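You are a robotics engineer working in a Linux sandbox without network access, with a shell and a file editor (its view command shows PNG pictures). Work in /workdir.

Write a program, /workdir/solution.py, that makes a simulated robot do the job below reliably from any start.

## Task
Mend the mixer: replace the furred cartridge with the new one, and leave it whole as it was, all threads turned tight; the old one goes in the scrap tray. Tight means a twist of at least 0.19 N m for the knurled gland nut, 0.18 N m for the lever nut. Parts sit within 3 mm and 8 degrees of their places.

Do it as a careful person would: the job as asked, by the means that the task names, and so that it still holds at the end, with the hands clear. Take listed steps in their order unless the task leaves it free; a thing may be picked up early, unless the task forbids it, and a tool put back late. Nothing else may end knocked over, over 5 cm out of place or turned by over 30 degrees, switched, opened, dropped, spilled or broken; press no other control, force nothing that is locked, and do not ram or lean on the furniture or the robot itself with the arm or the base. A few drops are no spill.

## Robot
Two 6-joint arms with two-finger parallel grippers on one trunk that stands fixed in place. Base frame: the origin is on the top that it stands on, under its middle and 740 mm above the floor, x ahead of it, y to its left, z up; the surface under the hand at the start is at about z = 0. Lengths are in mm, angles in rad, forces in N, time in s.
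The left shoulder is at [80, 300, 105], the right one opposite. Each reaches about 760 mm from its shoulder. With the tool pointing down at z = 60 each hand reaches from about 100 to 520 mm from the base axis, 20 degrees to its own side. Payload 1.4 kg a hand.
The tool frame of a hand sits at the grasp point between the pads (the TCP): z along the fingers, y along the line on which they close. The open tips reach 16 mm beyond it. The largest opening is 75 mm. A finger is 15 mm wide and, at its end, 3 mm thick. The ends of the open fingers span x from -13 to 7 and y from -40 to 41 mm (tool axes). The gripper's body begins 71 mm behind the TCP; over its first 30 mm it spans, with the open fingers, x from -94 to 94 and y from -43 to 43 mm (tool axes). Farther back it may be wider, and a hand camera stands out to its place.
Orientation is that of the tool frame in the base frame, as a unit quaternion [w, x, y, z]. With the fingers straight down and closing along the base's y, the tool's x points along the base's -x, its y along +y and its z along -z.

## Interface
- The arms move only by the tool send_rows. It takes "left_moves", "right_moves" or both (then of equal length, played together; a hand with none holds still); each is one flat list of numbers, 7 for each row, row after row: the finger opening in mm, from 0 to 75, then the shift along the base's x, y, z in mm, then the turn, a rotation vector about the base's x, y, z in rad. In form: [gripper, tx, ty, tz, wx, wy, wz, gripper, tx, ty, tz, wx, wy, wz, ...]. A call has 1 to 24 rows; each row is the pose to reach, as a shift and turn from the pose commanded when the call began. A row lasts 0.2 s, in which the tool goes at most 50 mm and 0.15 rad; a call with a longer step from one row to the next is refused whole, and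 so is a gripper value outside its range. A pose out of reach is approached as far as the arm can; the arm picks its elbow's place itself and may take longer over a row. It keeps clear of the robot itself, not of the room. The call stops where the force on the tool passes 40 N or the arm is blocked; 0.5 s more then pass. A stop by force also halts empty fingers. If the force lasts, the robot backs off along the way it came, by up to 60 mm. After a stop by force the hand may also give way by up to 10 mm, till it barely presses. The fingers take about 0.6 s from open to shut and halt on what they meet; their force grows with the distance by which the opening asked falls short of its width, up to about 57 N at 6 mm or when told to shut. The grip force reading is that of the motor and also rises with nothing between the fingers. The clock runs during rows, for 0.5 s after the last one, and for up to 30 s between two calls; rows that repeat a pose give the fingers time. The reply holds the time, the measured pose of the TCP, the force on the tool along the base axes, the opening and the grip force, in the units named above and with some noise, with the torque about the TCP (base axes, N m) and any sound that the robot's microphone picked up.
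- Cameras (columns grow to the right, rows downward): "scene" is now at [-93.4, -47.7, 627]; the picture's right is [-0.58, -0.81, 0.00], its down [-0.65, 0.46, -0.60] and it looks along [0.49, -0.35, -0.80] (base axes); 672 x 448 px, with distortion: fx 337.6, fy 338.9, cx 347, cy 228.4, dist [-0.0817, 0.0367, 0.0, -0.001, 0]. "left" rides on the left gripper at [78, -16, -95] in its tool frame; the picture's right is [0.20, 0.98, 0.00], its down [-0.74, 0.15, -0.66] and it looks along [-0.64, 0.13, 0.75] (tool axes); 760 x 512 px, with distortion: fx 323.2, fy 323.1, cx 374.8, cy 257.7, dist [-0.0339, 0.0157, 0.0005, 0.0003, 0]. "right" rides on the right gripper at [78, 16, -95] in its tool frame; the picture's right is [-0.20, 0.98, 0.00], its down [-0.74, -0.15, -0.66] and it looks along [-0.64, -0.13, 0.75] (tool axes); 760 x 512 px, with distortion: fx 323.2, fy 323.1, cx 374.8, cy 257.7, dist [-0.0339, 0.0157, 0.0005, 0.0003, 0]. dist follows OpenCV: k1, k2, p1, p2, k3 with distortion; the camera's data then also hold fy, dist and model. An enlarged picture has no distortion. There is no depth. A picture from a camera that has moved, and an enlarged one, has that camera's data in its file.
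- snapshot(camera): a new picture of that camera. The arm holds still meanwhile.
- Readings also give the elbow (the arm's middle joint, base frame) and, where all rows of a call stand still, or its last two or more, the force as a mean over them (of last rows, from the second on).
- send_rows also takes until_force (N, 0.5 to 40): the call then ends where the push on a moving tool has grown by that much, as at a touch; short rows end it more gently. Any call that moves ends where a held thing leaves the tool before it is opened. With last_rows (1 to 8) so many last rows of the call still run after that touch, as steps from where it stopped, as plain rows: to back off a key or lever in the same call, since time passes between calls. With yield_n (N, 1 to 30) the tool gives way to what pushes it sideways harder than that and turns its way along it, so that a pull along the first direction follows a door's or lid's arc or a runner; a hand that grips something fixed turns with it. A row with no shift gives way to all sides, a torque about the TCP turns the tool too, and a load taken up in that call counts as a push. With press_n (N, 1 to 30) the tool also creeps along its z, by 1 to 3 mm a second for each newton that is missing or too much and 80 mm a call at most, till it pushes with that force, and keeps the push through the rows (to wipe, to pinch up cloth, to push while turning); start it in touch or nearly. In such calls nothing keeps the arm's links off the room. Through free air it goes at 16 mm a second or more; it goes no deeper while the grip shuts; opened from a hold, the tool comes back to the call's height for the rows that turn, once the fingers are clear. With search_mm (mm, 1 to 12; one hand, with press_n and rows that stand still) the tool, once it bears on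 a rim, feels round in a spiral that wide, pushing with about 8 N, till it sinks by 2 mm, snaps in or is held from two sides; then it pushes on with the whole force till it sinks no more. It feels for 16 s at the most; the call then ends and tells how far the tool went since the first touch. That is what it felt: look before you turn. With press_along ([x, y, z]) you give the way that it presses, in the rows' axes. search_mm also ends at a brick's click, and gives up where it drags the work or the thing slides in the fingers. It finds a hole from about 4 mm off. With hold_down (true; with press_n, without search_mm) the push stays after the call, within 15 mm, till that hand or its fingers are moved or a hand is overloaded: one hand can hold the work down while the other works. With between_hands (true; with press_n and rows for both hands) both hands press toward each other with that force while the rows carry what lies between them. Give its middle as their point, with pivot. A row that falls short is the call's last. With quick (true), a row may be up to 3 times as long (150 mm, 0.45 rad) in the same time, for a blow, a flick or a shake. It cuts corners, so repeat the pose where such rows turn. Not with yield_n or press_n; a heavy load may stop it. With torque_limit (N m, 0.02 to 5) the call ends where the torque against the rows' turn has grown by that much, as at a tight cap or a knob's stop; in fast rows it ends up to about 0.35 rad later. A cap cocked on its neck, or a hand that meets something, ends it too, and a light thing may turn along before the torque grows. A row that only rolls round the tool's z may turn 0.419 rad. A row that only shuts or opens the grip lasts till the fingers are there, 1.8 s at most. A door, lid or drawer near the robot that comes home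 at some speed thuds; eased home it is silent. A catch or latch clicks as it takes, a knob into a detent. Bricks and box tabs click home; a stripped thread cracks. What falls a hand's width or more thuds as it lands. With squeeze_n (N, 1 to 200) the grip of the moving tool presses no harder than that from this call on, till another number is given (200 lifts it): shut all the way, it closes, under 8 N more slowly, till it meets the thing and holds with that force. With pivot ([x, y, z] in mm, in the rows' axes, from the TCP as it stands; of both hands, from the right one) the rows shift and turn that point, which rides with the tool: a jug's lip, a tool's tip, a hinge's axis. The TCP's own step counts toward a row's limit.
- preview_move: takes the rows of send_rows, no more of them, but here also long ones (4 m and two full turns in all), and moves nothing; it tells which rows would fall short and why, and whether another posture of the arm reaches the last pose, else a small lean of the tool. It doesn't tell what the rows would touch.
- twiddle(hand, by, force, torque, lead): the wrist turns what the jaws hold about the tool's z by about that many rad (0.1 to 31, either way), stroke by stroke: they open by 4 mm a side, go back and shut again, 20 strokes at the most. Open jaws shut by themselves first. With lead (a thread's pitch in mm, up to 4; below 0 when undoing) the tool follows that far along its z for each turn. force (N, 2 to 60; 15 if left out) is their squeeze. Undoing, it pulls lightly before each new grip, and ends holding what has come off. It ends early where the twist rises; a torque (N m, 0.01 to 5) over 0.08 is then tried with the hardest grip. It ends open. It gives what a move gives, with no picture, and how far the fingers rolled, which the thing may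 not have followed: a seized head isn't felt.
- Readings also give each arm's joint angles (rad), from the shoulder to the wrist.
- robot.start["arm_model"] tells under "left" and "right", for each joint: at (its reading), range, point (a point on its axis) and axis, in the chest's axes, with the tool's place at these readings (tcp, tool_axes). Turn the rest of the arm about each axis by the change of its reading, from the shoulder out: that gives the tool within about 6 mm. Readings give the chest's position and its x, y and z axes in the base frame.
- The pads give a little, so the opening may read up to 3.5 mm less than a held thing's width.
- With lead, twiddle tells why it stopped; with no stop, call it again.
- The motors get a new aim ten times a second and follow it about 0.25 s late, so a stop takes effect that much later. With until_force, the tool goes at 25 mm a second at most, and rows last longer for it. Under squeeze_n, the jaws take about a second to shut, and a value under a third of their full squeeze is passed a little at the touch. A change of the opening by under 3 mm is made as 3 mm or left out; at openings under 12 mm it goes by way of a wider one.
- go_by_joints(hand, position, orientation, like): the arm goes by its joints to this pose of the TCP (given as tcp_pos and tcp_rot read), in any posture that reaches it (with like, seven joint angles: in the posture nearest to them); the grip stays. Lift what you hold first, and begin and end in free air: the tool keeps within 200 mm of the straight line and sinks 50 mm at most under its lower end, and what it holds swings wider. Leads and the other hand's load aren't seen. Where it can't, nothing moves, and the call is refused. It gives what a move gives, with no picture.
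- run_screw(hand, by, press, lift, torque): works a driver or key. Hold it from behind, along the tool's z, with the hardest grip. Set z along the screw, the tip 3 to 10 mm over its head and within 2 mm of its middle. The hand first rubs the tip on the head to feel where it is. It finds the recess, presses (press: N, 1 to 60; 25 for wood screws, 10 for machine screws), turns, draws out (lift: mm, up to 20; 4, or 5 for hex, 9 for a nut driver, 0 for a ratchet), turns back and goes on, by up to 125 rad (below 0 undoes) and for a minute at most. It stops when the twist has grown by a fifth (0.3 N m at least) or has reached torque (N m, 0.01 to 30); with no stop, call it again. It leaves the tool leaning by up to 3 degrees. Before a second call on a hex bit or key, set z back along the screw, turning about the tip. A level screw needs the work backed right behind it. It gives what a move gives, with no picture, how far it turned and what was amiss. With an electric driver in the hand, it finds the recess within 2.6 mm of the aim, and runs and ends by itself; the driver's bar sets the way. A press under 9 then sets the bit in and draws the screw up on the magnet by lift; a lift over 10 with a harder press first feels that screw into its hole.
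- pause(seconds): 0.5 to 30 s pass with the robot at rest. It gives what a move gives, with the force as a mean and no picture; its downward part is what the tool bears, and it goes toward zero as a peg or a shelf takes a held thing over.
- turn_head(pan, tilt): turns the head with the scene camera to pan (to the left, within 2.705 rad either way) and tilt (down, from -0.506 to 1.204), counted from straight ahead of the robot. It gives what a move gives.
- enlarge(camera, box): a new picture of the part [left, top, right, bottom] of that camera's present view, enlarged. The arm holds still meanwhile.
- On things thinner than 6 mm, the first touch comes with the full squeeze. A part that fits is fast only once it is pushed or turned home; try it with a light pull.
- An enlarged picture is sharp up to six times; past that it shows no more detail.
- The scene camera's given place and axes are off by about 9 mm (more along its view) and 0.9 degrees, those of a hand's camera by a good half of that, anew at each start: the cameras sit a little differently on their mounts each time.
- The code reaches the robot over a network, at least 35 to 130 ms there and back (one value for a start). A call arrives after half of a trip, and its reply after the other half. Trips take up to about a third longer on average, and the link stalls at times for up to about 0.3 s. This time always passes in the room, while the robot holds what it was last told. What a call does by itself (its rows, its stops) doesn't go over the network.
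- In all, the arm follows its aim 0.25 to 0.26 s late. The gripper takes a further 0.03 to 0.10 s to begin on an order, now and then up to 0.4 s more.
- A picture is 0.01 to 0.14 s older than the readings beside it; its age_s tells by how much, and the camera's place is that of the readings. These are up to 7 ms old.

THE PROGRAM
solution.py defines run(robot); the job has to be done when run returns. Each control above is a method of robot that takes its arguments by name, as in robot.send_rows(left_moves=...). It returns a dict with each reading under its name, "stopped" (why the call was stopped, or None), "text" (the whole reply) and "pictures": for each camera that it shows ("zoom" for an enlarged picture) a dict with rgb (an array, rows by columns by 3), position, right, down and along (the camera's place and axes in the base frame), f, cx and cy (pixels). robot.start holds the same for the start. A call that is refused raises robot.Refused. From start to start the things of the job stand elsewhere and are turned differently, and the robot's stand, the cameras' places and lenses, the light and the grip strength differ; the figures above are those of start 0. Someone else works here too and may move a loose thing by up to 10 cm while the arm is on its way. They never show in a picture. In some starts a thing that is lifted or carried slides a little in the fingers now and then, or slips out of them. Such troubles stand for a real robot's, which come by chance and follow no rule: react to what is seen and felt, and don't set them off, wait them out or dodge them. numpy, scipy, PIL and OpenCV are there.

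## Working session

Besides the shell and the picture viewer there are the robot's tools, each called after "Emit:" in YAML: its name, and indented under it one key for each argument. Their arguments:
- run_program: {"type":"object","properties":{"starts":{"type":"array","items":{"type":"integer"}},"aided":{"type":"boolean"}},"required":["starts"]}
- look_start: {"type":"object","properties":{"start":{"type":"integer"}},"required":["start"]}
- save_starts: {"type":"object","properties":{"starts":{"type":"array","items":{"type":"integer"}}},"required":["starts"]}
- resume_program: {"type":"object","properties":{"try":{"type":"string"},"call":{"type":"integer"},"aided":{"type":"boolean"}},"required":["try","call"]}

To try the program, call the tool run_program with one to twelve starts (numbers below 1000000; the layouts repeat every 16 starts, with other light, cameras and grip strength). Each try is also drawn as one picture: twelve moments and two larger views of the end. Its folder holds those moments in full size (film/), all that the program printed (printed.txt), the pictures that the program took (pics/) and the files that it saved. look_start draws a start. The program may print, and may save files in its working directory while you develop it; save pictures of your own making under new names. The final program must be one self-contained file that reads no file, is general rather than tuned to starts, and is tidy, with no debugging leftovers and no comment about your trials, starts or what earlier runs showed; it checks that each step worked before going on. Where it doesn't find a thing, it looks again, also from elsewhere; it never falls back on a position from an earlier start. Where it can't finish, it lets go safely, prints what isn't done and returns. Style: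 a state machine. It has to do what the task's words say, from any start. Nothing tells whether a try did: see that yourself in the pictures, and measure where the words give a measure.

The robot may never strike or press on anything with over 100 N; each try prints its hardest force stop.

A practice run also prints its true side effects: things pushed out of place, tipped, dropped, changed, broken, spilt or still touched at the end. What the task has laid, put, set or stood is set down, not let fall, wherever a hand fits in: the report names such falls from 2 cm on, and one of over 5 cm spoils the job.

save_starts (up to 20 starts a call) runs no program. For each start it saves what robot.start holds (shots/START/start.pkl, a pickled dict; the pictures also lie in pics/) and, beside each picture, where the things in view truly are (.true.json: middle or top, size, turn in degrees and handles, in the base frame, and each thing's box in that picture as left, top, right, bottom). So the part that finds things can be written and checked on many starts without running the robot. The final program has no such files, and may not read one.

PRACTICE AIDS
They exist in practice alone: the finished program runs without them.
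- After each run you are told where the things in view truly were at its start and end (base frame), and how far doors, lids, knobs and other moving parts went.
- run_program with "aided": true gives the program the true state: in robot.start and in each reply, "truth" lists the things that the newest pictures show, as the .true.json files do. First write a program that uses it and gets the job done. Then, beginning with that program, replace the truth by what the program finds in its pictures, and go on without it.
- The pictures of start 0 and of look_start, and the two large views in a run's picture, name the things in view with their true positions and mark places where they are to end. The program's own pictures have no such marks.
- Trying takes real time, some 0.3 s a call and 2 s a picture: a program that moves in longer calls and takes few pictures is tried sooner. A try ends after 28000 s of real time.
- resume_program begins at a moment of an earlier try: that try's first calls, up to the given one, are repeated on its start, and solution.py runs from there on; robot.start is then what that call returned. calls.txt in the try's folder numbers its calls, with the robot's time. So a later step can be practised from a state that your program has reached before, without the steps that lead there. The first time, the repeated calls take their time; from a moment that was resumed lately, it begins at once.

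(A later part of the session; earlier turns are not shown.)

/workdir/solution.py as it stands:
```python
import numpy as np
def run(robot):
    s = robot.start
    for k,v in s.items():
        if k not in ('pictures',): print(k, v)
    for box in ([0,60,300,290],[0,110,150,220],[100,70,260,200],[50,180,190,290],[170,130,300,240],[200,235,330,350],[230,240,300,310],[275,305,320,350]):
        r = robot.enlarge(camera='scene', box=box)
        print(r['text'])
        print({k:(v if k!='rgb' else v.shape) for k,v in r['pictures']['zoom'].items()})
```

View /workdir/pics/m0.png

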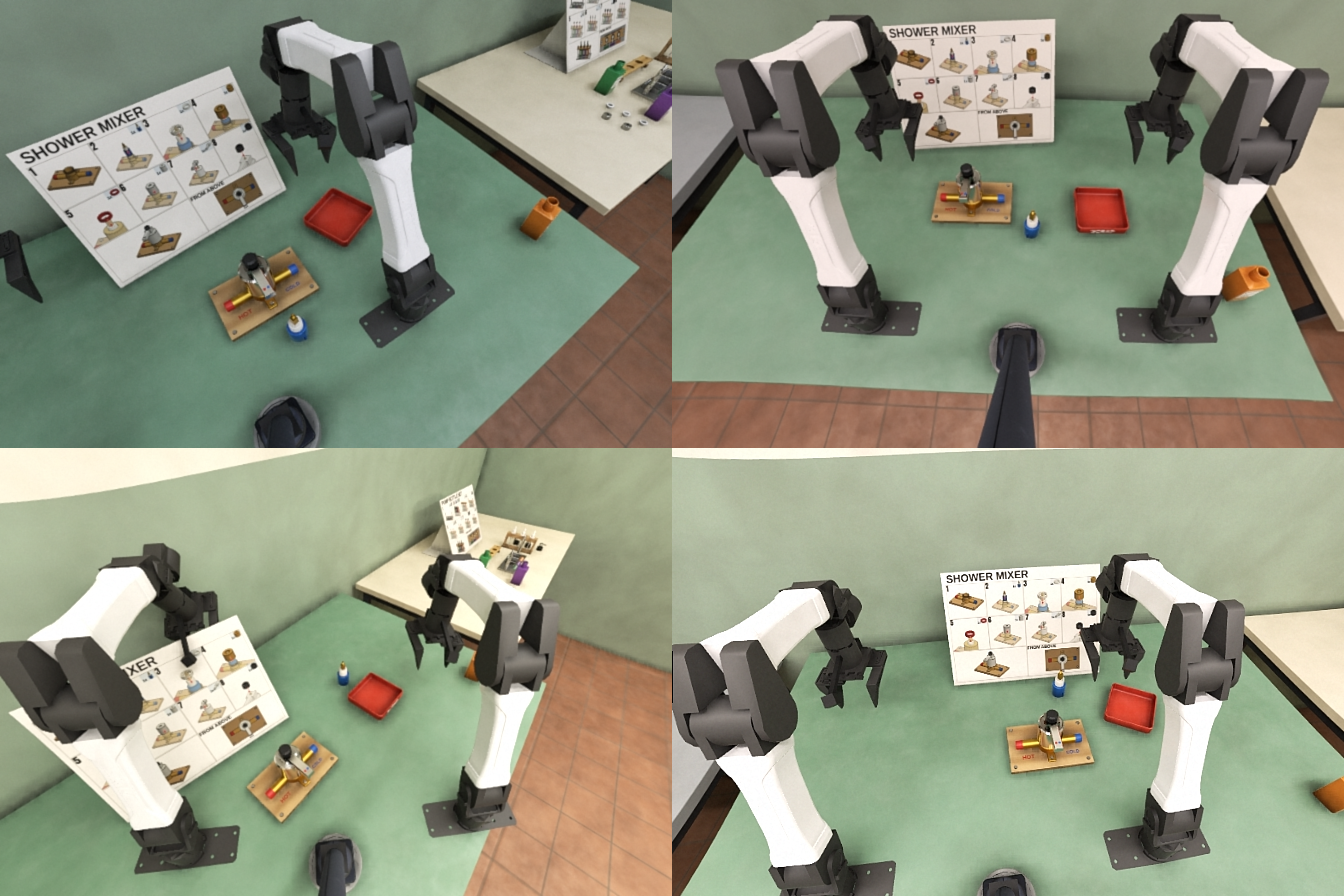

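View /workdir/pics/m1.png

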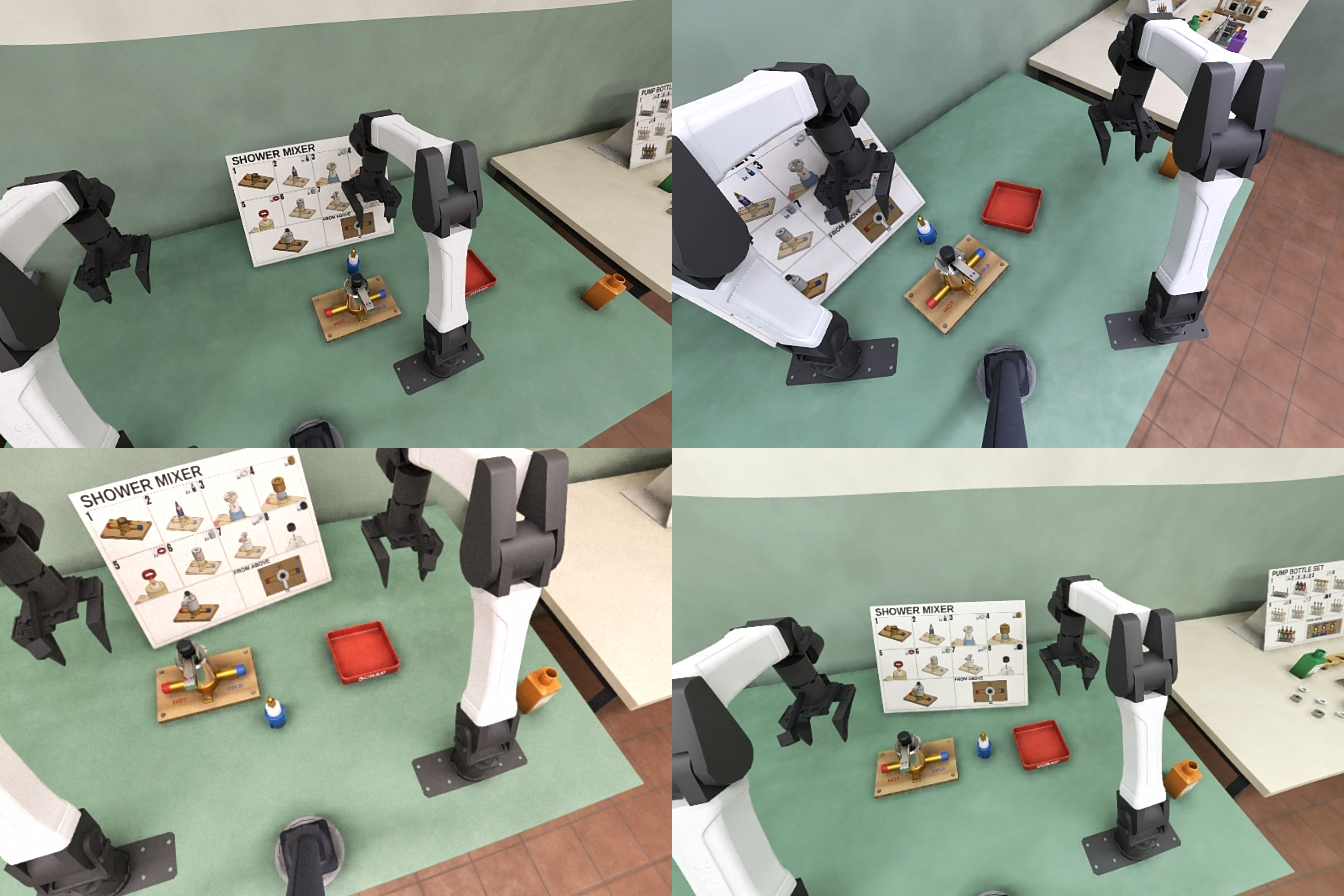

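View /workdir/pics/m2.png

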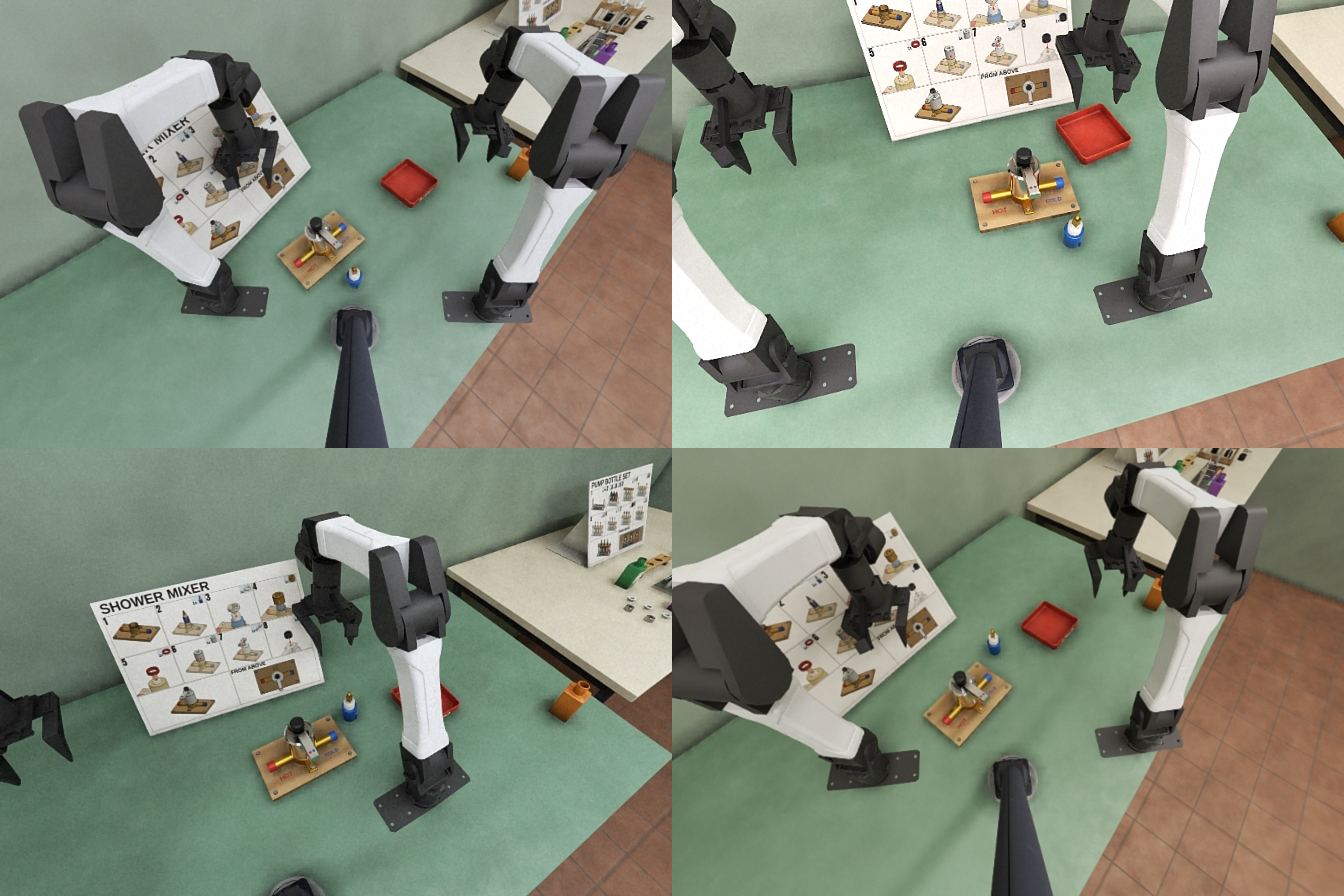

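View /workdir/pics/m3.png

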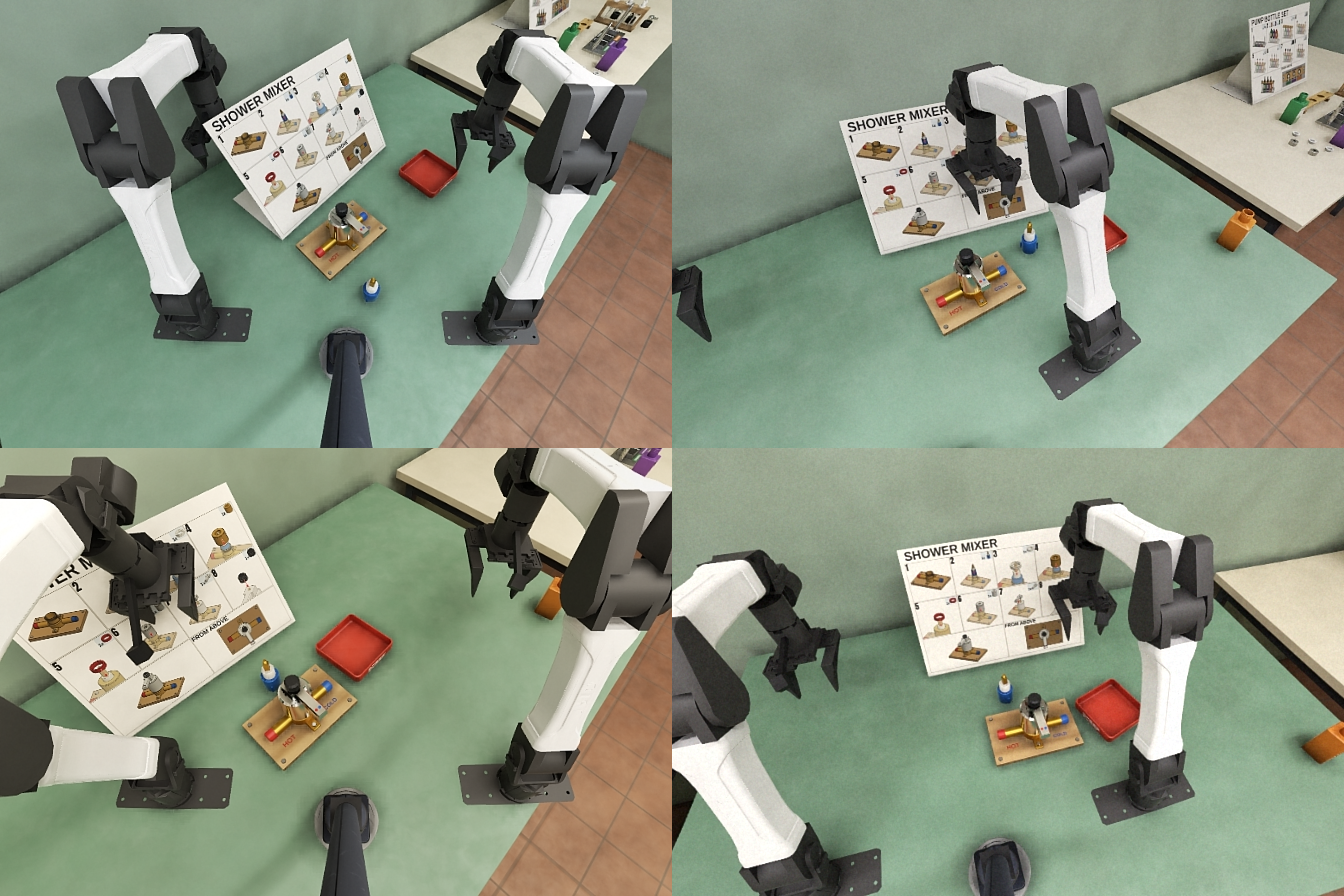

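```bash
cd /workdir; mkdir -p dev; cat > dev/lib0.py <<'EOF'
import numpy as np, pickle, time
from scipy.spatial.transform import Rotation as Rot
np.set_printoptions(precision=2, suppress=True, linewidth=200)
DOWN = np.diag([-1.,1,-1])
def quatR(q): return Rot.from_quat([q[1],q[2],q[3],q[0]]).as_matrix()
def Rz(a): return Rot.from_rotvec([0,0,a]).as_matrix()
def rv(R): return Rot.from_matrix(R).as_rotvec()
def Rv(v): return Rot.from_rotvec(v).as_matrix()
class Bot:
    def __init__(s, robot):
        s.r=robot; s.last=robot.start; s.log=[]; s.grip={'left':75,'right':75}; s.n=0
        s.keep('start',{},robot.start)
    def keep(s,name,kw,r):
        d={k:v for k,v in r.items() if k!='pictures'}
        d['pictures']={k:{a:b for a,b in v.items() if a!='rgb'} for k,v in r.get('pictures',{}).items()}
        s.log.append((s.n,name,kw,d))
    def save(s): pickle.dump(s.log,open('log.pkl','wb'))
    def call(s,name,**kw):
        t=time.time(); r=getattr(s.r,name)(**kw); s.n+=1
        s.keep(name,kw,r); s.dt=time.time()-t
        if 'right_tcp_pos' in r: s.last=r
        return r
    def pose(s,h): return np.array(s.last[h+'_tcp_pos']), quatR(s.last[h+'_tcp_rot'])
    def show(s,h,tag=''):
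        r=s.last; p,R=s.pose(h)
        print(s.n,tag,'t',r['clock'],'p',p,'rot',np.degrees(rv(R@DOWN.T)),'F',r[h+'_force'],'T',r[h+'_wrist_torque'],'w',r[h+'_gripper_width'],r[h+'_gripper_force'],'stop',r['stopped'],list(r.get('pictures',{})),'%.1fs'%s.dt)
    def rel(s,h,d=(0,0,0),w=(0,0,0),grip=None,step=30,astep=0.12,hold=0,**kw):
        d=np.array(d,float); w=np.array(w,float)
        if grip is not None: s.grip[h]=grip
        n=max(1,int(np.ceil(max(np.linalg.norm(d)/step,np.linalg.norm(w)/astep))))
        n=min(n,24-hold)
        rows=[]
        for i in list(range(1,n+1))+[n]*hold: rows+=[float(s.grip[h]),*map(float,d*i/n),*map(float,w*i/n)]
        return s.call('send_rows',**{h+'_moves':rows},**kw)
    def go(s,h,p,R,it=1,**kw):
        for i in range(it):
            p0,R0=s.pose(h)
            r=s.rel(h,np.array(p)-p0,rv(R@R0.T),**kw)
            s.show(h,'go')
        return r
EOF
cat dev/lib0.py > solution.py; cat >> solution.py <<'EOF'
def run(robot):
    b=Bot(robot); h='right'
    r=b.rel(h,(0,0,80)); b.show(h); print(r['text']); print(list(r))
    az=np.arctan2(220,190)
    R=Rz(az)@DOWN
    b.go(h,(250,-80,200),R,it=4)
    r=b.call('snapshot',camera=h); print(r['text'], list(r))
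    b.call('snapshot',camera='scene')
    for d in [(1,0,0),(1,0,0),(1,0,0),(1,0,0),(-1,0,0),(-1,0,0),(-1,0,0),(-1,0,0),(-1,0,0),(-1,0,0),(-1,0,0),(-1,0,0),(0,0,-1),(0,0,-1),(0,0,-1),(0,0,-1),(0,0,-1),(0,0,-1),(0,0,1),(0,0,1),(0,0,1),(0,0,1),(0,0,1),(0,0,1)]:
        b.rel(h,np.array(d)*2); b.show(h,str(d))
    b.go(h,(250,-80,160),R,it=3)
    b.call('snapshot',camera=h)
    b.call('enlarge',camera=h,box=[230,100,530,300])
    b.save()
EOF
```

```text
(no output)
```

Emit:
run_program:
  starts: [0]
  aided: true

```text
start 0: the program ran to its end; ended at 30 s after 36 calls; force stops 0; side effects: none; picture: runs/003_start0/film.png
truly, at the start (base frame, mm): new cartridge middle [136.0, -95.0, 45.0], turned -165.0 degrees; chrome sleeve middle [250.0, -80.0, 69.0], turned -90.0 degrees; mixer lever middle [222.0, -80.0, 108.0], turned -90.0 degrees; lever nut middle [250.0, -80.0, 124.0], turned -90.0 degrees; scrap tray top [318.0, -307.0, 4.0], turned 112.0 degrees; scrap tray middle [318.0, -307.0, 13.0], turned 112.0 degrees; leaflet middle [544.0, -32.0, 133.0], turned -84.0 degrees
truly, at the end (base frame, mm): new cartridge middle [136.0, -95.0, 45.0], turned -165.0 degrees; chrome sleeve middle [250.0, -80.0, 69.0], turned -90.0 degrees; mixer lever middle [222.0, -80.0, 108.0], turned -90.0 degrees; lever nut middle [250.0, -80.0, 124.0], turned -90.0 degrees; scrap tray top [318.0, -307.0, 4.0], turned 112.0 degrees; scrap tray middle [318.0, -307.0, 13.0], turned 112.0 degrees; leaflet middle [544.0, -32.0, 133.0], turned -84.0 degrees
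2] w 75.0 0.0 stop None [] 0.4s
17 (-1, 0, 0) t 14.4 p [ 302.8 -159.8  173.8] rot [ 0.7   0.   30.85] F [4.1, 0.7, 1.3] T [0.03, -0.01, 0.03] w 75.0 0.0 stop None [] 0.4s
18 (-1, 0, 0) t 15.2 p [ 299.3 -160.5  173.2] rot [ 0.7   0.23 30.96] F [4.4, 2.8, 2.7] T [0.01, 0.04, 0.04] w 75.0 0.0 stop None [] 0.4s
19 (-1, 0, 0) t 16.1 p [ 298.  -160.2  173.5] rot [ 0.7   0.23 31.21] F [4.4, 1.7, 3.0] T [0.03, 0.04, 0.07] w 75.0 0.0 stop None [] 0.4s
20 (0, 0, -1) t 16.9 p [ 296.4 -160.5  172. ] rot [ 0.58  0.46 31.21] F [3.5, 2.0, 2.4] T [0.03, 0.08, 0.04] w 75.0 0.1 stop None [] 0.7s
21 (0, 0, -1) t 17.8 p [ 296.5 -160.4  169.6] rot [ 0.58  0.58 31.32] F [5.0, 1.8, 1.9] T [0.01, 0.04, 0.06] w 75.0 0.1 stop None [] 0.4s
22 (0, 0, -1) t 18.6 p [ 297.1 -160.2  167.7] rot [ 0.58  0.46 31.32] F [4.7, 1.9, 2.0] T [0.0, 0.05, 0.01] w 75.0 0.1 stop None [] 0.5s
23 (0, 0, -1) t 19.5 p [ 297.1 -159.9  165.2] rot [ 0.58  0.58 31.32] F [3.1, 1.3, 1.3] T [0.02, 0.04, 0.03] w 75.0 0.0 stop None [] 0.5s
24 (0, 0, -1) t 20.4 p [ 296.4 -160.6  162.7] rot [ 0.58  0.58 31.32] F [4.1, 1.5, 1.8] T [0.02, 0.06, 0.03] w 75.0 0.1 stop None [] 0.5s
25 (0, 0, -1) t 21.2 p [ 297.  -159.7  161.7] rot [ 0.58  0.35 31.32] F [4.0, 1.4, 1.9] T [0.0, 0.08, 0.08] w 75.0 0.0 stop None [] 0.5s
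26 (0, 0, 1) t 22.2 p [ 297.1 -159.7  161.7] rot [ 0.58  0.35 31.32] F [4.3, 1.1, 2.2] T [0.03, 0.01, 0.01] w 75.0 0.1 stop None [] 0.8s
27 (0, 0, 1) t 23.1 p [ 296.7 -159.9  161.9] rot [ 0.58  0.46 31.32] F [2.7, 0.5, -0.6] T [0.06, 0.0, 0.01] w 75.0 0.1 stop None [] 0.5s
28 (0, 0, 1) t 23.9 p [ 295.9 -160.6  162.2] rot [ 0.58  0.7  31.32] F [1.7, 0.3, -1.6] T [0.06, 0.01, 0.04] w 75.0 0.1 stop None [] 0.5s
29 (0, 0, 1) t 24.9 p [ 294.4 -161.   162.7] rot [ 0.46  1.04 31.32] F [-0.4, -0.9, -2.0] T [0.07, -0.01, 0.04] w 75.0 0.1 stop None [] 0.5s
30 (0, 0, 1) t 25.7 p [ 294.5 -161.   166. ] rot [ 0.46  0.93 31.32] F [-0.6, -0.7, -2.0] T [0.06, -0.04, 0.01] w 75.0 0.1 stop None [] 0.5s
31 (0, 0, 1) t 26.6 p [ 294.5 -160.9  167.9] rot [ 0.58  0.81 31.32] F [-0.7, -0.3, -1.9] T [0.05, -0.01, 0.05] w 75.0 0.1 stop None [] 0.4s
32 go t 28.0 p [243.7 -85.6 169. ] rot [ 0.59 -0.71 49.03] F [-3.0, -3.1, -2.0] T [-0.04, 0.02, 0.06] w 75.0 0.0 stop None [] 1.1s
33 go t 29.0 p [249.7 -78.7 158.7] rot [-0.47  0.12 49.18] F [-3.8, -3.7, -3.1] T [-0.01, 0.1, 0.02] w 75.0 0.0 stop None [] 0.5s
34 go t 29.9 p [251.2 -78.3 158.7] rot [-0.24 -0.12 49.03] F [-1.5, -1.9, -1.7] T [0.01, 0.01, -0.03] w 75.0 0.0 stop None [] 0.4s
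```

```bash
cd /workdir; head -60 runs/003_start0/printed.txt | cut -c1-260; ls runs/003_start0 runs/003_start0/pics
```

```text
1  t 1.0 p [ 395.6 -294.2  150. ] rot [ 0.8   0.34 -0.23] F [-3.8, 0.2, -2.1] T [-0.03, -0.06, 0.03] w 75.0 0.1 stop None [] 0.6s
clock: 1.0
left_tcp_pos: [396.7, 293.9, 117.7]
left_tcp_rot: [-0.003, -0.002, 1.0, -0.005]
left_force: [-0.1, 0.0, -0.9]
left_wrist_torque: [-0.01, -0.01, 0.03]
left_gripper_width: 75.0
left_gripper_force: 0.0
left_joint angles: [0.01, 0.431, 0.0, 1.328, 1.388, 1.56, 0.014]
left_elbow: [189.9, 298.8, 345.1]
right_tcp_pos: [395.6, -294.2, 150.0]
right_tcp_rot: [-0.003, 0.002, 1.0, 0.007]
right_force: [-3.8, 0.2, -2.1]
right_wrist_torque: [-0.03, -0.06, 0.03]
right_gripper_width: 75.0
right_gripper_force: 0.1
right_joint angles: [0.009, 0.442, 0.0, 1.185, 1.52, 1.557, 0.014]
right_elbow: [193.1, -299.0, 344.1]
right hand out of reach, approached as far as the arm can: row 2 (row 2: joint 4 at its end (1 is at the shoulder); short by 28.0 mm and 0.0 rad)
right joints allow a turn about the tool's z of: [2.094, -2.094]
chest position: [0.0, -0.1, 104.9]
chest axes: [[1.0, 0.0, 0.0], [0.0, 1.0, 0.0], [0.0, 0.0, 1.0]]
head pan, tilt: [-0.621, 0.923]
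['stopped', 'text', 'clock', 'left_tcp_pos', 'left_tcp_rot', 'left_force', 'left_wrist_torque', 'left_gripper_width', 'left_gripper_force', 'left_joint angles', 'left_elbow', 'right_tcp_pos', 'right_tcp_rot', 'right_force', 'right_wrist_torque', 'right_gripper
2 go t 2.7 p [ 328.5 -187.3  168.5] rot [ 0.81  0.46 22.84] F [4.0, 1.8, 2.0] T [0.01, -0.01, -0.05] w 75.0 0.0 stop None [] 0.8s
3 go t 3.7 p [ 316.9 -175.6  171.2] rot [ 0.69  0.12 26.24] F [3.6, 1.5, 1.9] T [0.02, 0.01, -0.01] w 75.0 0.1 stop None [] 0.6s
4 go t 4.6 p [ 309.6 -165.5  172.5] rot [ 0.69  0.   28.82] F [3.2, 3.5, 2.6] T [0.03, 0.01, 0.01] w 75.0 0.1 stop None [] 0.5s
5 go t 5.5 p [ 305.4 -158.6  173.9] rot [ 0.81 -0.23 30.38] F [5.0, 1.7, 2.7] T [0.04, 0.01, 0.0] w 75.0 0.1 stop None [] 0.5s
taken ['stopped', 'text', 'taken', 'truth', 'pictures']
8 (1, 0, 0) t 6.7 p [ 305.4 -158.6  173.8] rot [ 0.7  -0.23 30.49] F [3.5, 0.8, 1.8] T [-0.01, 0.06, 0.02] w 75.0 0.0 stop None [] 0.5s
9 (1, 0, 0) t 7.5 p [ 305.7 -159.1  173.7] rot [ 0.7  -0.23 30.38] F [1.9, 0.0, 0.7] T [0.03, 0.01, -0.05] w 75.0 0.2 stop None [] 0.4s
10 (1, 0, 0) t 8.4 p [ 306.1 -160.   173.6] rot [ 0.7  -0.23 30.27] F [-0.6, 0.2, -0.3] T [0.04, 0.05, -0.05] w 75.0 0.1 stop None [] 0.5s
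11 (1, 0, 0) t 9.2 p [ 306.4 -160.4  173.5] rot [ 0.7  -0.23 30.38] F [-2.5, -0.5, -2.3] T [0.01, -0.01, -0.04] w 75.0 0.1 stop None [] 0.5s
12 (-1, 0, 0) t 10.1 p [ 306.3 -160.2  173.7] rot [ 0.7  -0.23 30.49] F [-1.1, 0.1, 0.0] T [0.02, 0.06, -0.04] w 75.0 0.0 stop None [] 0.5s
13 (-1, 0, 0) t 10.9 p [ 306.2 -159.9  173.8] rot [ 0.7  -0.35 30.49] F [0.4, 0.7, 0.5] T [0.07, 0.05, 0.0] w 75.0 0.0 stop None [] 0.5s
14 (-1, 0, 0) t 11.8 p [ 305.9 -159.8  173.8] rot [ 0.81 -0.23 30.63] F [1.7, 0.5, 0.3] T [0.06, -0.01, -0.05] w 75.0 0.1 stop None [] 0.7s
15 (-1, 0, 0) t 12.7 p [ 305.4 -159.1  174.1] rot [ 0.81 -0.23 30.74] F [3.6, 0.5, 1.5] T [0.04, 0.03, 0.03] w 75.0 0.0 stop None [] 0.5s
16 (-1, 0, 0) t 13.5 p [ 304.9 -159.1  173.3] rot [ 0.81 -0.12 30.74] F [3.6, 2.4, 2.8] T [0.03, 0.04, -0.02] w 75.0 0.0 stop None [] 0.4s
17 (-1, 0, 0) t 14.4 p [ 302.8 -159.8  173.8] rot [ 0.7   0.   30.85] F [4.1, 0.7, 1.3] T [0.03, -0.01, 0.03] w 75.0 0.0 stop None [] 0.4s
18 (-1, 0, 0) t 15.2 p [ 299.3 -160.5  173.2] rot [ 0.7   0.23 30.96] F [4.4, 2.8, 2.7] T [0.01, 0.04, 0.04] w 75.0 0.0 stop None [] 0.4s
19 (-1, 0, 0) t 16.1 p [ 298.  -160.2  173.5] rot [ 0.7   0.23 31.21] F [4.4, 1.7, 3.0] T [0.03, 0.04, 0.07] w 75.0 0.0 stop None [] 0.4s
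20 (0, 0, -1) t 16.9 p [ 296.4 -160.5  172. ] rot [ 0.58  0.46 31.21] F [3.5, 2.0, 2.4] T [0.03, 0.08, 0.04] w 75.0 0.1 stop None [] 0.7s
21 (0, 0, -1) t 17.8 p [ 296.5 -160.4  169.6] rot [ 0.58  0.58 31.32] F [5.0, 1.8, 1.9] T [0.01, 0.04, 0.06] w 75.0 0.1 stop None [] 0.4s
22 (0, 0, -1) t 18.6 p [ 297.1 -160.2  167.7] rot [ 0.58  0.46 31.32] F [4.7, 1.9, 2.0] T [0.0, 0.05, 0.01] w 75.0 0.1 stop None [] 0.5s
23 (0, 0, -1) t 19.5 p [ 297.1 -159.9  165.2] rot [ 0.58  0.58 31.32] F [3.1, 1.3, 1.3] T [0.02, 0.04, 0.03] w 75.0 0.0 stop None [] 0.5s
24 (0, 0, -1) t 20.4 p [ 296.4 -160.6  162.7] rot [ 0.58  0.58 31.32] F [4.1, 1.5, 1.8] T [0.02, 0.06, 0.03] w 75.0 0.1 stop None [] 0.5s
25 (0, 0, -1) t 21.2 p [ 297.  -159.7  161.7] rot [ 0.58  0.35 31.32] F [4.0, 1.4, 1.9] T [0.0, 0.08, 0.08] w 75.0 0.0 stop None [] 0.5s
26 (0, 0, 1) t 22.2 p [ 297.1 -159.7  161.7] rot [ 0.58  0.35 31.32] F [4.3, 1.1, 2.2] T [0.03, 0.01, 0.01] w 75.0 0.1 stop None [] 0.8s
27 (0, 0, 1) t 23.1 p [ 296.7 -159.9  161.9] rot [ 0.58  0.46 31.32] F [2.7, 0.5, -0.6] T [0.06, 0.0, 0.01] w 75.0 0.1 stop None [] 0.5s
28 (0, 0, 1) t 23.9 p [ 295.9 -160.6  162.2] rot [ 0.58  0.7  31.32] F [1.7, 0.3, -1.6] T [0.06, 0.01, 0.04] w 75.0 0.1 stop None [] 0.5s
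29 (0, 0, 1) t 24.9 p [ 294.4 -161.   162.7] rot [ 0.46  1.04 31.32] F [-0.4, -0.9, -2.0] T [0.07, -0.01, 0.04] w 75.0 0.1 stop None [] 0.5s
30 (0, 0, 1) t 25.7 p [ 294.5 -161.   166. ] rot [ 0.46  0.93 31.32] F [-0.6, -0.7, -2.0] T [0.06, -0.04, 0.01] w 75.0 0.1 stop None [] 0.5s
31 (0, 0, 1) t 26.6 p [ 294.5 -160.9  167.9] rot [ 0.58  0.81 31.32] F [-0.7, -0.3, -1.9] T [0.05, -0.01, 0.05] w 75.0 0.1 stop None [] 0.4s
32 go t 28.0 p [243.7 -85.6 169. ] rot [ 0.59 -0.71 49.03] F [-3.0, -3.1, -2.0] T [-0.04, 0.02, 0.06] w 75.0 0.0 stop None [] 1.1s
33 go t 29.0 p [249.7 -78.7 158.7] rot [-0.47  0.12 49.18] F [-3.8, -3.7, -3.1] T [-0.01, 0.1, 0.02] w 75.0 0.0 stop None [] 0.5s
34 go t 29.9 p [251.2 -78.3 158.7] rot [-0.24 -0.12 49.03] F [-1.5, -1.9, -1.7] T [0.01, 0.01, -0.03] w 75.0 0.0 stop None [] 0.4s
runs/003_start0:
calls.txt
film
film.png
log.pkl
pics
printed.txt
solution.py

runs/003_start0/pics:
000_left.json
000_left.png
000_right.json
000_right.png
000_scene.json
000_scene.png
007_right.json
007_right.png
008_scene.json
008_scene.png
040_right.json
040_right.png
041_zoom.json
041_zoom.png
```

View /workdir/runs/003_start0/pics/040_right.png

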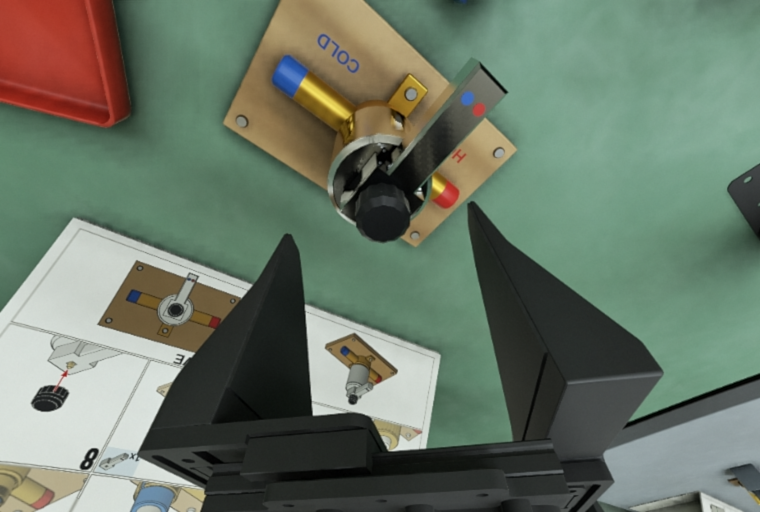

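View /workdir/runs/003_start0/pics/041_zoom.png

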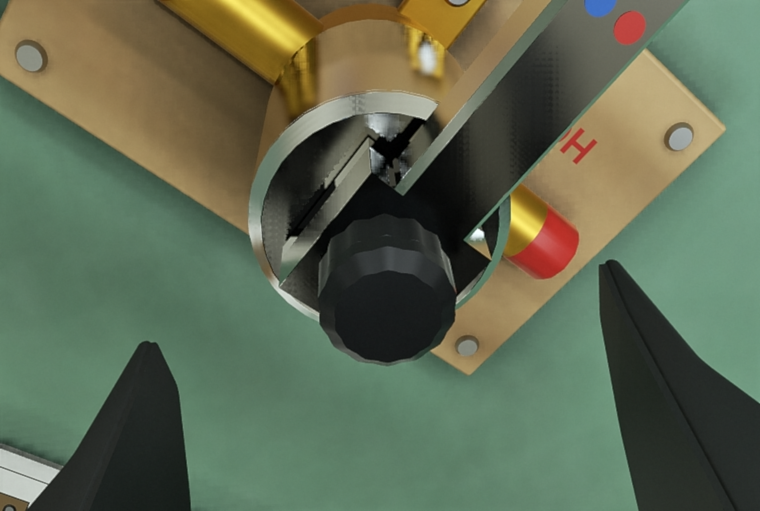

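View /workdir/runs/003_start0/film/11_30s.png

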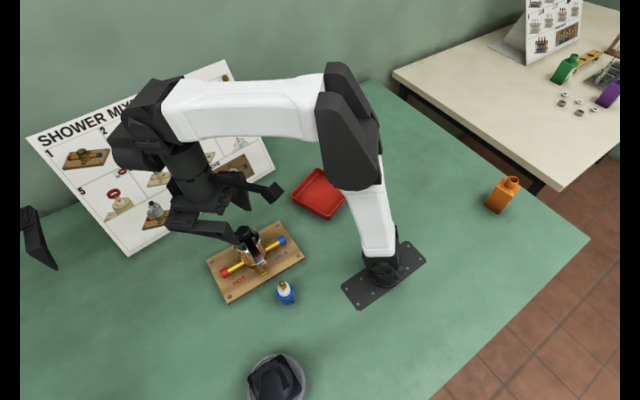

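```bash
cd /workdir; cat > dev/kin0.py <<'EOF'
import pickle,numpy as np,sys
sys.path.insert(0,'dev')
from lib0 import *
def zero_model(m,chest):
    idx=[0,1,3,4,5,6]
    P=np.array(m['point'])[idx]+chest; A=np.array(m['axis'])[idx]; at=np.array(m['at'])[idx]
    tcp=np.array(m['tcp'])+chest; T=np.array(m['tool_axes']).T
    for i in range(5,-1,-1):
        R=Rv(-at[i]*A[i]/np.linalg.norm(A[i]))
        for j in range(i+1,6):
            P[j]=P[i]+R@(P[j]-P[i]); A[j]=R@A[j]
        tcp=P[i]+R@(tcp-P[i]); T=R@T
    return P,A,tcp,T
if __name__=='__main__':
  np.set_printoptions(precision=3,suppress=True)
  for h in('right','left'):
    Z=[]
    for i in range(16):
        s=pickle.load(open(f'shots/{i}/start.pkl','rb'))
        Z.append(np.vstack([np.atleast_2d(x) for x in zero_model(s['arm_model'][h],np.array([0,0,105.]))]))
    Z=np.array(Z); print(h); print(np.hstack([Z.mean(0),Z.std(0)]))
  for i in range(16):
    s=pickle.load(open(f'shots/{i}/start.pkl','rb'))
    for h in('right','left'):
        c=s['pictures'][h]; R=quatR(s[h+'_tcp_rot']); p=np.array(s[h+'_tcp_pos'])
        print(i,h,R.T@(c['position']-p),R.T@c['along'],R.T@c['right'],c['f'],c['cx'],c['cy'],c['dist'][:2],c['rgb'].shape)
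EOF
python3 dev/kin0.py
```

```text
right
[[  60.    -300.      64.1      0.       0.       0.   ]
 [  80.001 -299.995  105.       0.       0.027    0.   ]
 [  79.991 -299.972  369.038    0.037    0.032    0.02 ]
 [  20.015 -299.974  614.035    0.039    0.028    0.055]
 [ -19.482 -299.996  688.029    0.048    0.03     0.064]
 [  20.007 -264.689  688.036    0.044    0.044    0.081]
 [   0.       0.       1.       0.       0.       0.   ]
 [   0.       1.       0.       0.       0.       0.   ]
 [   0.       1.       0.       0.       0.       0.   ]
 [   0.       1.      -0.       0.       0.       0.   ]
 [   1.      -0.      -0.       0.       0.       0.   ]
 [   0.       1.       0.       0.       0.       0.   ]
 [  64.014 -133.701  688.021    0.052    0.053    0.095]
 [   1.      -0.       0.       0.       0.       0.   ]
 [  -0.      -0.       1.       0.       0.       0.   ]
 [  -0.      -1.       0.       0.       0.       0.   ]]
left
[[ 60.    300.     64.1     0.      0.      0.   ]
 [ 79.996 299.981 105.      0.012   0.029   0.   ]
 [ 80.008 299.971 369.044   0.026   0.028   0.027]
 [ 20.023 299.96  614.041   0.048   0.022   0.032]
 [-19.468 299.987 688.059   0.057   0.036   0.052]
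 [ 20.034 264.703 688.065   0.061   0.053   0.081]
 [  0.      0.     -1.      0.      0.      0.   ]
 [ -0.      1.      0.      0.      0.      0.   ]
 [ -0.      1.     -0.      0.      0.      0.   ]
 [ -0.      1.     -0.      0.      0.      0.   ]
 [ -1.     -0.      0.      0.      0.      0.   ]
 [  0.      1.     -0.      0.      0.      0.   ]
 [ 64.034 133.71  688.078   0.065   0.032   0.075]
 [  1.     -0.     -0.      0.      0.      0.   ]
 [  0.      0.     -1.      0.      0.      0.   ]
 [ -0.      1.      0.      0.      0.      0.   ]]
0 right [ 77.913  16.531 -95.148] [-0.643 -0.136  0.754] [-0.204  0.979  0.003] 323.2 374.8 257.7 [-0.034  0.016] (512, 760, 3)
0 left [ 77.138 -16.946 -94.973] [-0.643  0.132  0.754] [0.203 0.979 0.002] 323.2 374.8 257.7 [-0.034  0.016] (512, 760, 3)
1 right [ 78.131  16.547 -95.416] [-0.644 -0.134  0.754] [-0.202  0.979  0.001] 323.2 374.8 257.7 [-0.034  0.016] (512, 760, 3)
1 left [ 76.838 -16.633 -95.315] [-0.645  0.133  0.753] [0.204 0.979 0.001] 323.2 374.8 257.7 [-0.034  0.016] (512, 760, 3)
2 right [ 77.977  16.171 -95.269] [-0.644 -0.133  0.754] [-0.202  0.98   0.001] 323.2 374.8 257.7 [-0.034  0.016] (512, 760, 3)
2 left [ 76.824 -15.129 -94.604] [-0.644  0.131  0.754] [0.201 0.98  0.002] 323.2 374.8 257.7 [-0.034  0.016] (512, 760, 3)
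3 right [ 77.629  15.942 -95.496] [-0.643 -0.133  0.754] [-0.203  0.979  0.   ] 323.2 374.8 257.7 [-0.034  0.016] (512, 760, 3)
3 left [ 78.822 -16.276 -95.023] [-0.643  0.133  0.754] [0.203 0.979 0.   ] 323.2 374.8 257.7 [-0.034  0.016] (512, 760, 3)
4 right [ 77.35   16.642 -95.255] [-0.643 -0.134  0.754] [-0.204  0.979  0.   ] 323.2 374.8 257.7 [-0.034  0.016] (512, 760, 3)
4 left [ 77.949 -17.333 -95.086] [-0.643  0.132  0.754] [0.202 0.979 0.001] 323.2 374.8 257.7 [-0.034  0.016] (512, 760, 3)
5 right [ 77.726  15.729 -95.168] [-0.642 -0.134  0.755] [-0.203  0.979  0.002] 323.2 374.8 257.7 [-0.034  0.016] (512, 760, 3)
5 left [ 78.472 -15.354 -95.082] [-0.643  0.132  0.754] [0.202 0.979 0.001] 323.2 374.8 257.7 [-0.034  0.016] (512, 760, 3)
6 right [ 77.82   16.629 -95.101] [-0.642 -0.132  0.755] [-0.202  0.979  0.   ] 323.2 374.8 257.7 [-0.034  0.016] (512, 760, 3)
6 left [ 76.948 -16.847 -95.128] [-0.642  0.133  0.755] [ 0.203  0.979 -0.   ] 323.2 374.8 257.7 [-0.034  0.016] (512, 760, 3)
7 right [ 78.129  15.94  -95.492] [-0.642 -0.133  0.755] [-0.203  0.979 -0.   ] 323.2 374.8 257.7 [-0.034  0.016] (512, 760, 3)
7 left [ 76.987 -14.887 -95.625] [-0.642  0.132  0.755] [ 0.201  0.979 -0.   ] 323.2 374.8 257.7 [-0.034  0.016] (512, 760, 3)
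8 right [ 77.77   16.241 -94.747] [-0.645 -0.132  0.753] [-0.202  0.979 -0.001] 323.2 374.8 257.7 [-0.034  0.016] (512, 760, 3)
8 left [ 77.391 -16.906 -94.083] [-0.644  0.134  0.754] [0.205 0.979 0.001] 323.2 374.8 257.7 [-0.034  0.016] (512, 760, 3)
9 right [ 78.087  15.901 -95.169] [-0.643 -0.133  0.754] [-0.203  0.979 -0.   ] 323.2 374.8 257.7 [-0.034  0.016] (512, 760, 3)
9 left [ 77.649 -15.308 -94.71 ] [-0.643  0.135  0.754] [ 0.204  0.979 -0.001] 323.2 374.8 257.7 [-0.034  0.016] (512, 760, 3)
10 right [ 78.104  16.099 -95.176] [-0.643 -0.133  0.754] [-0.203  0.979  0.   ] 323.2 374.8 257.7 [-0.034  0.016] (512, 760, 3)
10 left [ 76.903 -15.294 -95.263] [-0.643  0.133  0.754] [0.204 0.979 0.001] 323.2 374.8 257.7 [-0.034  0.016] (512, 760, 3)
11 right [ 77.804  16.489 -95.043] [-0.643 -0.134  0.754] [-0.204  0.979  0.   ] 323.2 374.8 257.7 [-0.034  0.016] (512, 760, 3)
11 left [ 77.506 -17.252 -94.938] [-0.644  0.132  0.754] [ 0.202  0.98  -0.   ] 323.2 374.8 257.7 [-0.034  0.016] (512, 760, 3)
12 right [ 77.44   15.803 -94.953] [-0.644 -0.131  0.753] [-0.201  0.979 -0.002] 323.2 374.8 257.7 [-0.034  0.016] (512, 760, 3)
12 left [ 78.483 -16.952 -95.052] [-0.643  0.133  0.754] [0.203 0.979 0.   ] 323.2 374.8 257.7 [-0.034  0.016] (512, 760, 3)
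13 right [ 74.543  15.394 -92.192] [-0.642 -0.132  0.755] [-0.202  0.979 -0.001] 323.2 374.8 257.7 [-0.034  0.016] (512, 760, 3)
13 left [ 78.773 -17.046 -95.131] [-0.641  0.135  0.756] [ 0.205  0.979 -0.001] 323.2 374.8 257.7 [-0.034  0.016] (512, 760, 3)
14 right [ 78.226  15.835 -95.092] [-0.642 -0.133  0.755] [-0.203  0.979  0.   ] 323.2 374.8 257.7 [-0.034  0.016] (512, 760, 3)
14 left [ 77.167 -14.92  -94.684] [-0.643  0.13   0.755] [0.201 0.98  0.002] 323.2 374.8 257.7 [-0.034  0.016] (512, 760, 3)
15 right [ 77.727  15.847 -95.226] [-0.644 -0.132  0.754] [-0.202  0.979 -0.001] 323.2 374.8 257.7 [-0.034  0.016] (512, 760, 3)
15 left [ 78.643 -15.427 -95.478] [-0.643  0.133  0.754] [ 0.203  0.979 -0.001] 323.2 374.8 257.7 [-0.034  0.016] (512, 760, 3)
```

```bash
cd /workdir; cat > dev/kin.py <<'EOF'
SIDE = {'left': 1.0, 'right': -1.0}
L_UP, L_FORE, FORE_ANG, L_WRIST = 264.0, float(np.hypot(60, 245)), float(np.arctan2(60, 245)), 74.0
WRIST_TO_TCP = np.array([44.0, 0.0, 166.3])
Q_LO = np.array([-2.583, -1.536, 0.035, -1.536, 0.035, -2.059])
Q_HI = np.array([3.019, 2.059, 3.054, 1.536, 3.106, 2.059])
def chain(h):
    s = SIDE[h]; y = 300 * s
    P = np.array([[60, y, 64], [80, y, 105], [80, y, 369], [20, y, 614], [20, y, 688], [20, y, 688.]])
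    A = np.array([[0, 0, -s], [0, 1, 0], [0, 1, 0], [0, 1, 0], [-s, 0, 0], [0, 1, 0.]])
    T = np.array([[1, 0, 0], [0, 0, -s], [0, s, 0.]])
    return P, A, P[5] + T @ WRIST_TO_TCP, T
def fk(h, q, full=False):
    P, A, tcp, T = chain(h)
    R, t, Ps, As = np.eye(3), np.zeros(3), [], []
    for i in range(6):
        p, a = R @ P[i] + t, R @ A[i]
        Ps.append(p); As.append(a)
        D = Rv(a * q[i]); R = D @ R; t = D @ (t - p) + p
    if full: return R @ tcp + t, R @ T, np.array(Ps), np.array(As)
    return R @ tcp + t, R @ T
def jac(h, q):
    p, R, P, A = fk(h, q, True)
    return np.vstack([np.cross(A, p - P).T, A.T])
def ik(h, p, R):
    s = SIDE[h]
    W = p - R @ WRIST_TO_TCP
    az = np.arctan2(W[1] - 300 * s, W[0] - 60)
    Rl = Rz(-az) @ R
    z = Rl[:, 2]
    pitch = np.arctan2(z[0], z[2]) % (2 * np.pi)
    q5 = np.arccos(np.clip(-s * z[1], -1, 1))
    r = np.hypot(W[0] - 60, W[1] - 300 * s) - 20 - L_WRIST * np.sin(pitch)
    hh = W[2] - 105 - L_WRIST * np.cos(pitch)
    d = np.hypot(r, hh)
    c = (d * d - L_UP ** 2 - L_FORE ** 2) / (2 * L_UP * L_FORE)
    if abs(c) > 1: return None
    e = np.arccos(c)
    q2 = np.arctan2(r, hh) - np.arctan2(L_FORE * np.sin(e), L_UP + L_FORE * np.cos(e))
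    q3 = e + FORE_ANG
    q = np.array([-s * az, q2, q3, pitch - q2 - q3, q5, 0.0])
    R0 = fk(h, q)[1]
    q[5] = -s * np.arctan2(R0[:, 1] @ R[:, 0], R0[:, 0] @ R[:, 0])
    return q
def jq(r, h): return np.array(r[h + '_joint angles'])[[0, 1, 3, 4, 5, 6]]
EOF
cat dev/lib0.py dev/kin.py > dev/L.py; python3 - <<'EOF'
import sys; sys.path.insert(0,'dev')
from L import *
np.set_printoptions(precision=4,suppress=True)
log=pickle.load(open('runs/003_start0/log.pkl','rb'))
for n,name,kw,r in log[::3]:
    if 'right_tcp_pos' not in r: continue
    for h in('right','left'):
        q=jq(r,h); p,R=fk(h,q)
        print(n,h,p-r[h+'_tcp_pos'],np.degrees(rv(R@quatR(r[h+'_tcp_rot']).T)),np.abs(ik(h,p,R)-q).max().round(6))
EOF
```

```text
0 right [0.1032 0.0479 0.0259] [-0.0196 -0.0244 -0.0619] 0.0
0 left [0.158  0.2198 0.2169] [-0.0418 -0.0266  0.0019] 0.0
3 right [-0.1803 -0.3812  0.2479] [-0.0438  0.045  -0.0539] 0.0
3 left [0.158  0.3198 0.2169] [-0.0418 -0.0266  0.0019] 0.0
9 right [-0.4981  0.0663  0.0159] [0.0506 0.0461 0.047 ] 0.0
9 left [0.058  0.3198 0.2169] [-0.0418 -0.0266  0.0019] 0.0
12 right [-0.3434 -0.1504  0.0123] [ 0.0009  0.0149 -0.0067] 0.0
12 left [0.058  0.3198 0.2169] [-0.0418 -0.0266  0.0019] 0.0
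15 right [-0.0862 -0.1231 -0.3866] [-0.0601  0.0145 -0.0286] 0.0
15 left [0.058  0.3198 0.2169] [-0.0418 -0.0266  0.0019] 0.0
18 right [0.032  0.2083 0.0432] [-0.0275 -0.0462  0.0344] 0.0
18 left [0.058  0.3198 0.2169] [-0.0418 -0.0266  0.0019] 0.0
21 right [0.0282 0.0743 0.0741] [ 0.0008 -0.0479 -0.0431] 0.0
21 left [0.058  0.3198 0.2169] [-0.0418 -0.0266  0.0019] 0.0
24 right [-0.1109  0.1855 -0.1876] [-0.0578  0.0513 -0.1003] 0.0
24 left [0.058  0.3198 0.2169] [-0.0418 -0.0266  0.0019] 0.0
27 right [ 0.053  -0.2433  0.0278] [-0.0018  0.0134 -0.0998] 0.0
27 left [0.058  0.3198 0.2169] [-0.0418 -0.0266  0.0019] 0.0
30 right [ 0.0458  0.1982 -0.2619] [ 0.0292 -0.0511  0.012 ] 0.0
30 left [0.058  0.3198 0.2169] [-0.0418 -0.0266  0.0019] 0.0
33 right [-0.0531 -0.2179  0.4374] [0.0354 0.0613 0.0357] 0.0
33 left [0.058  0.3198 0.2169] [-0.0418 -0.0266  0.0019] 0.0
```

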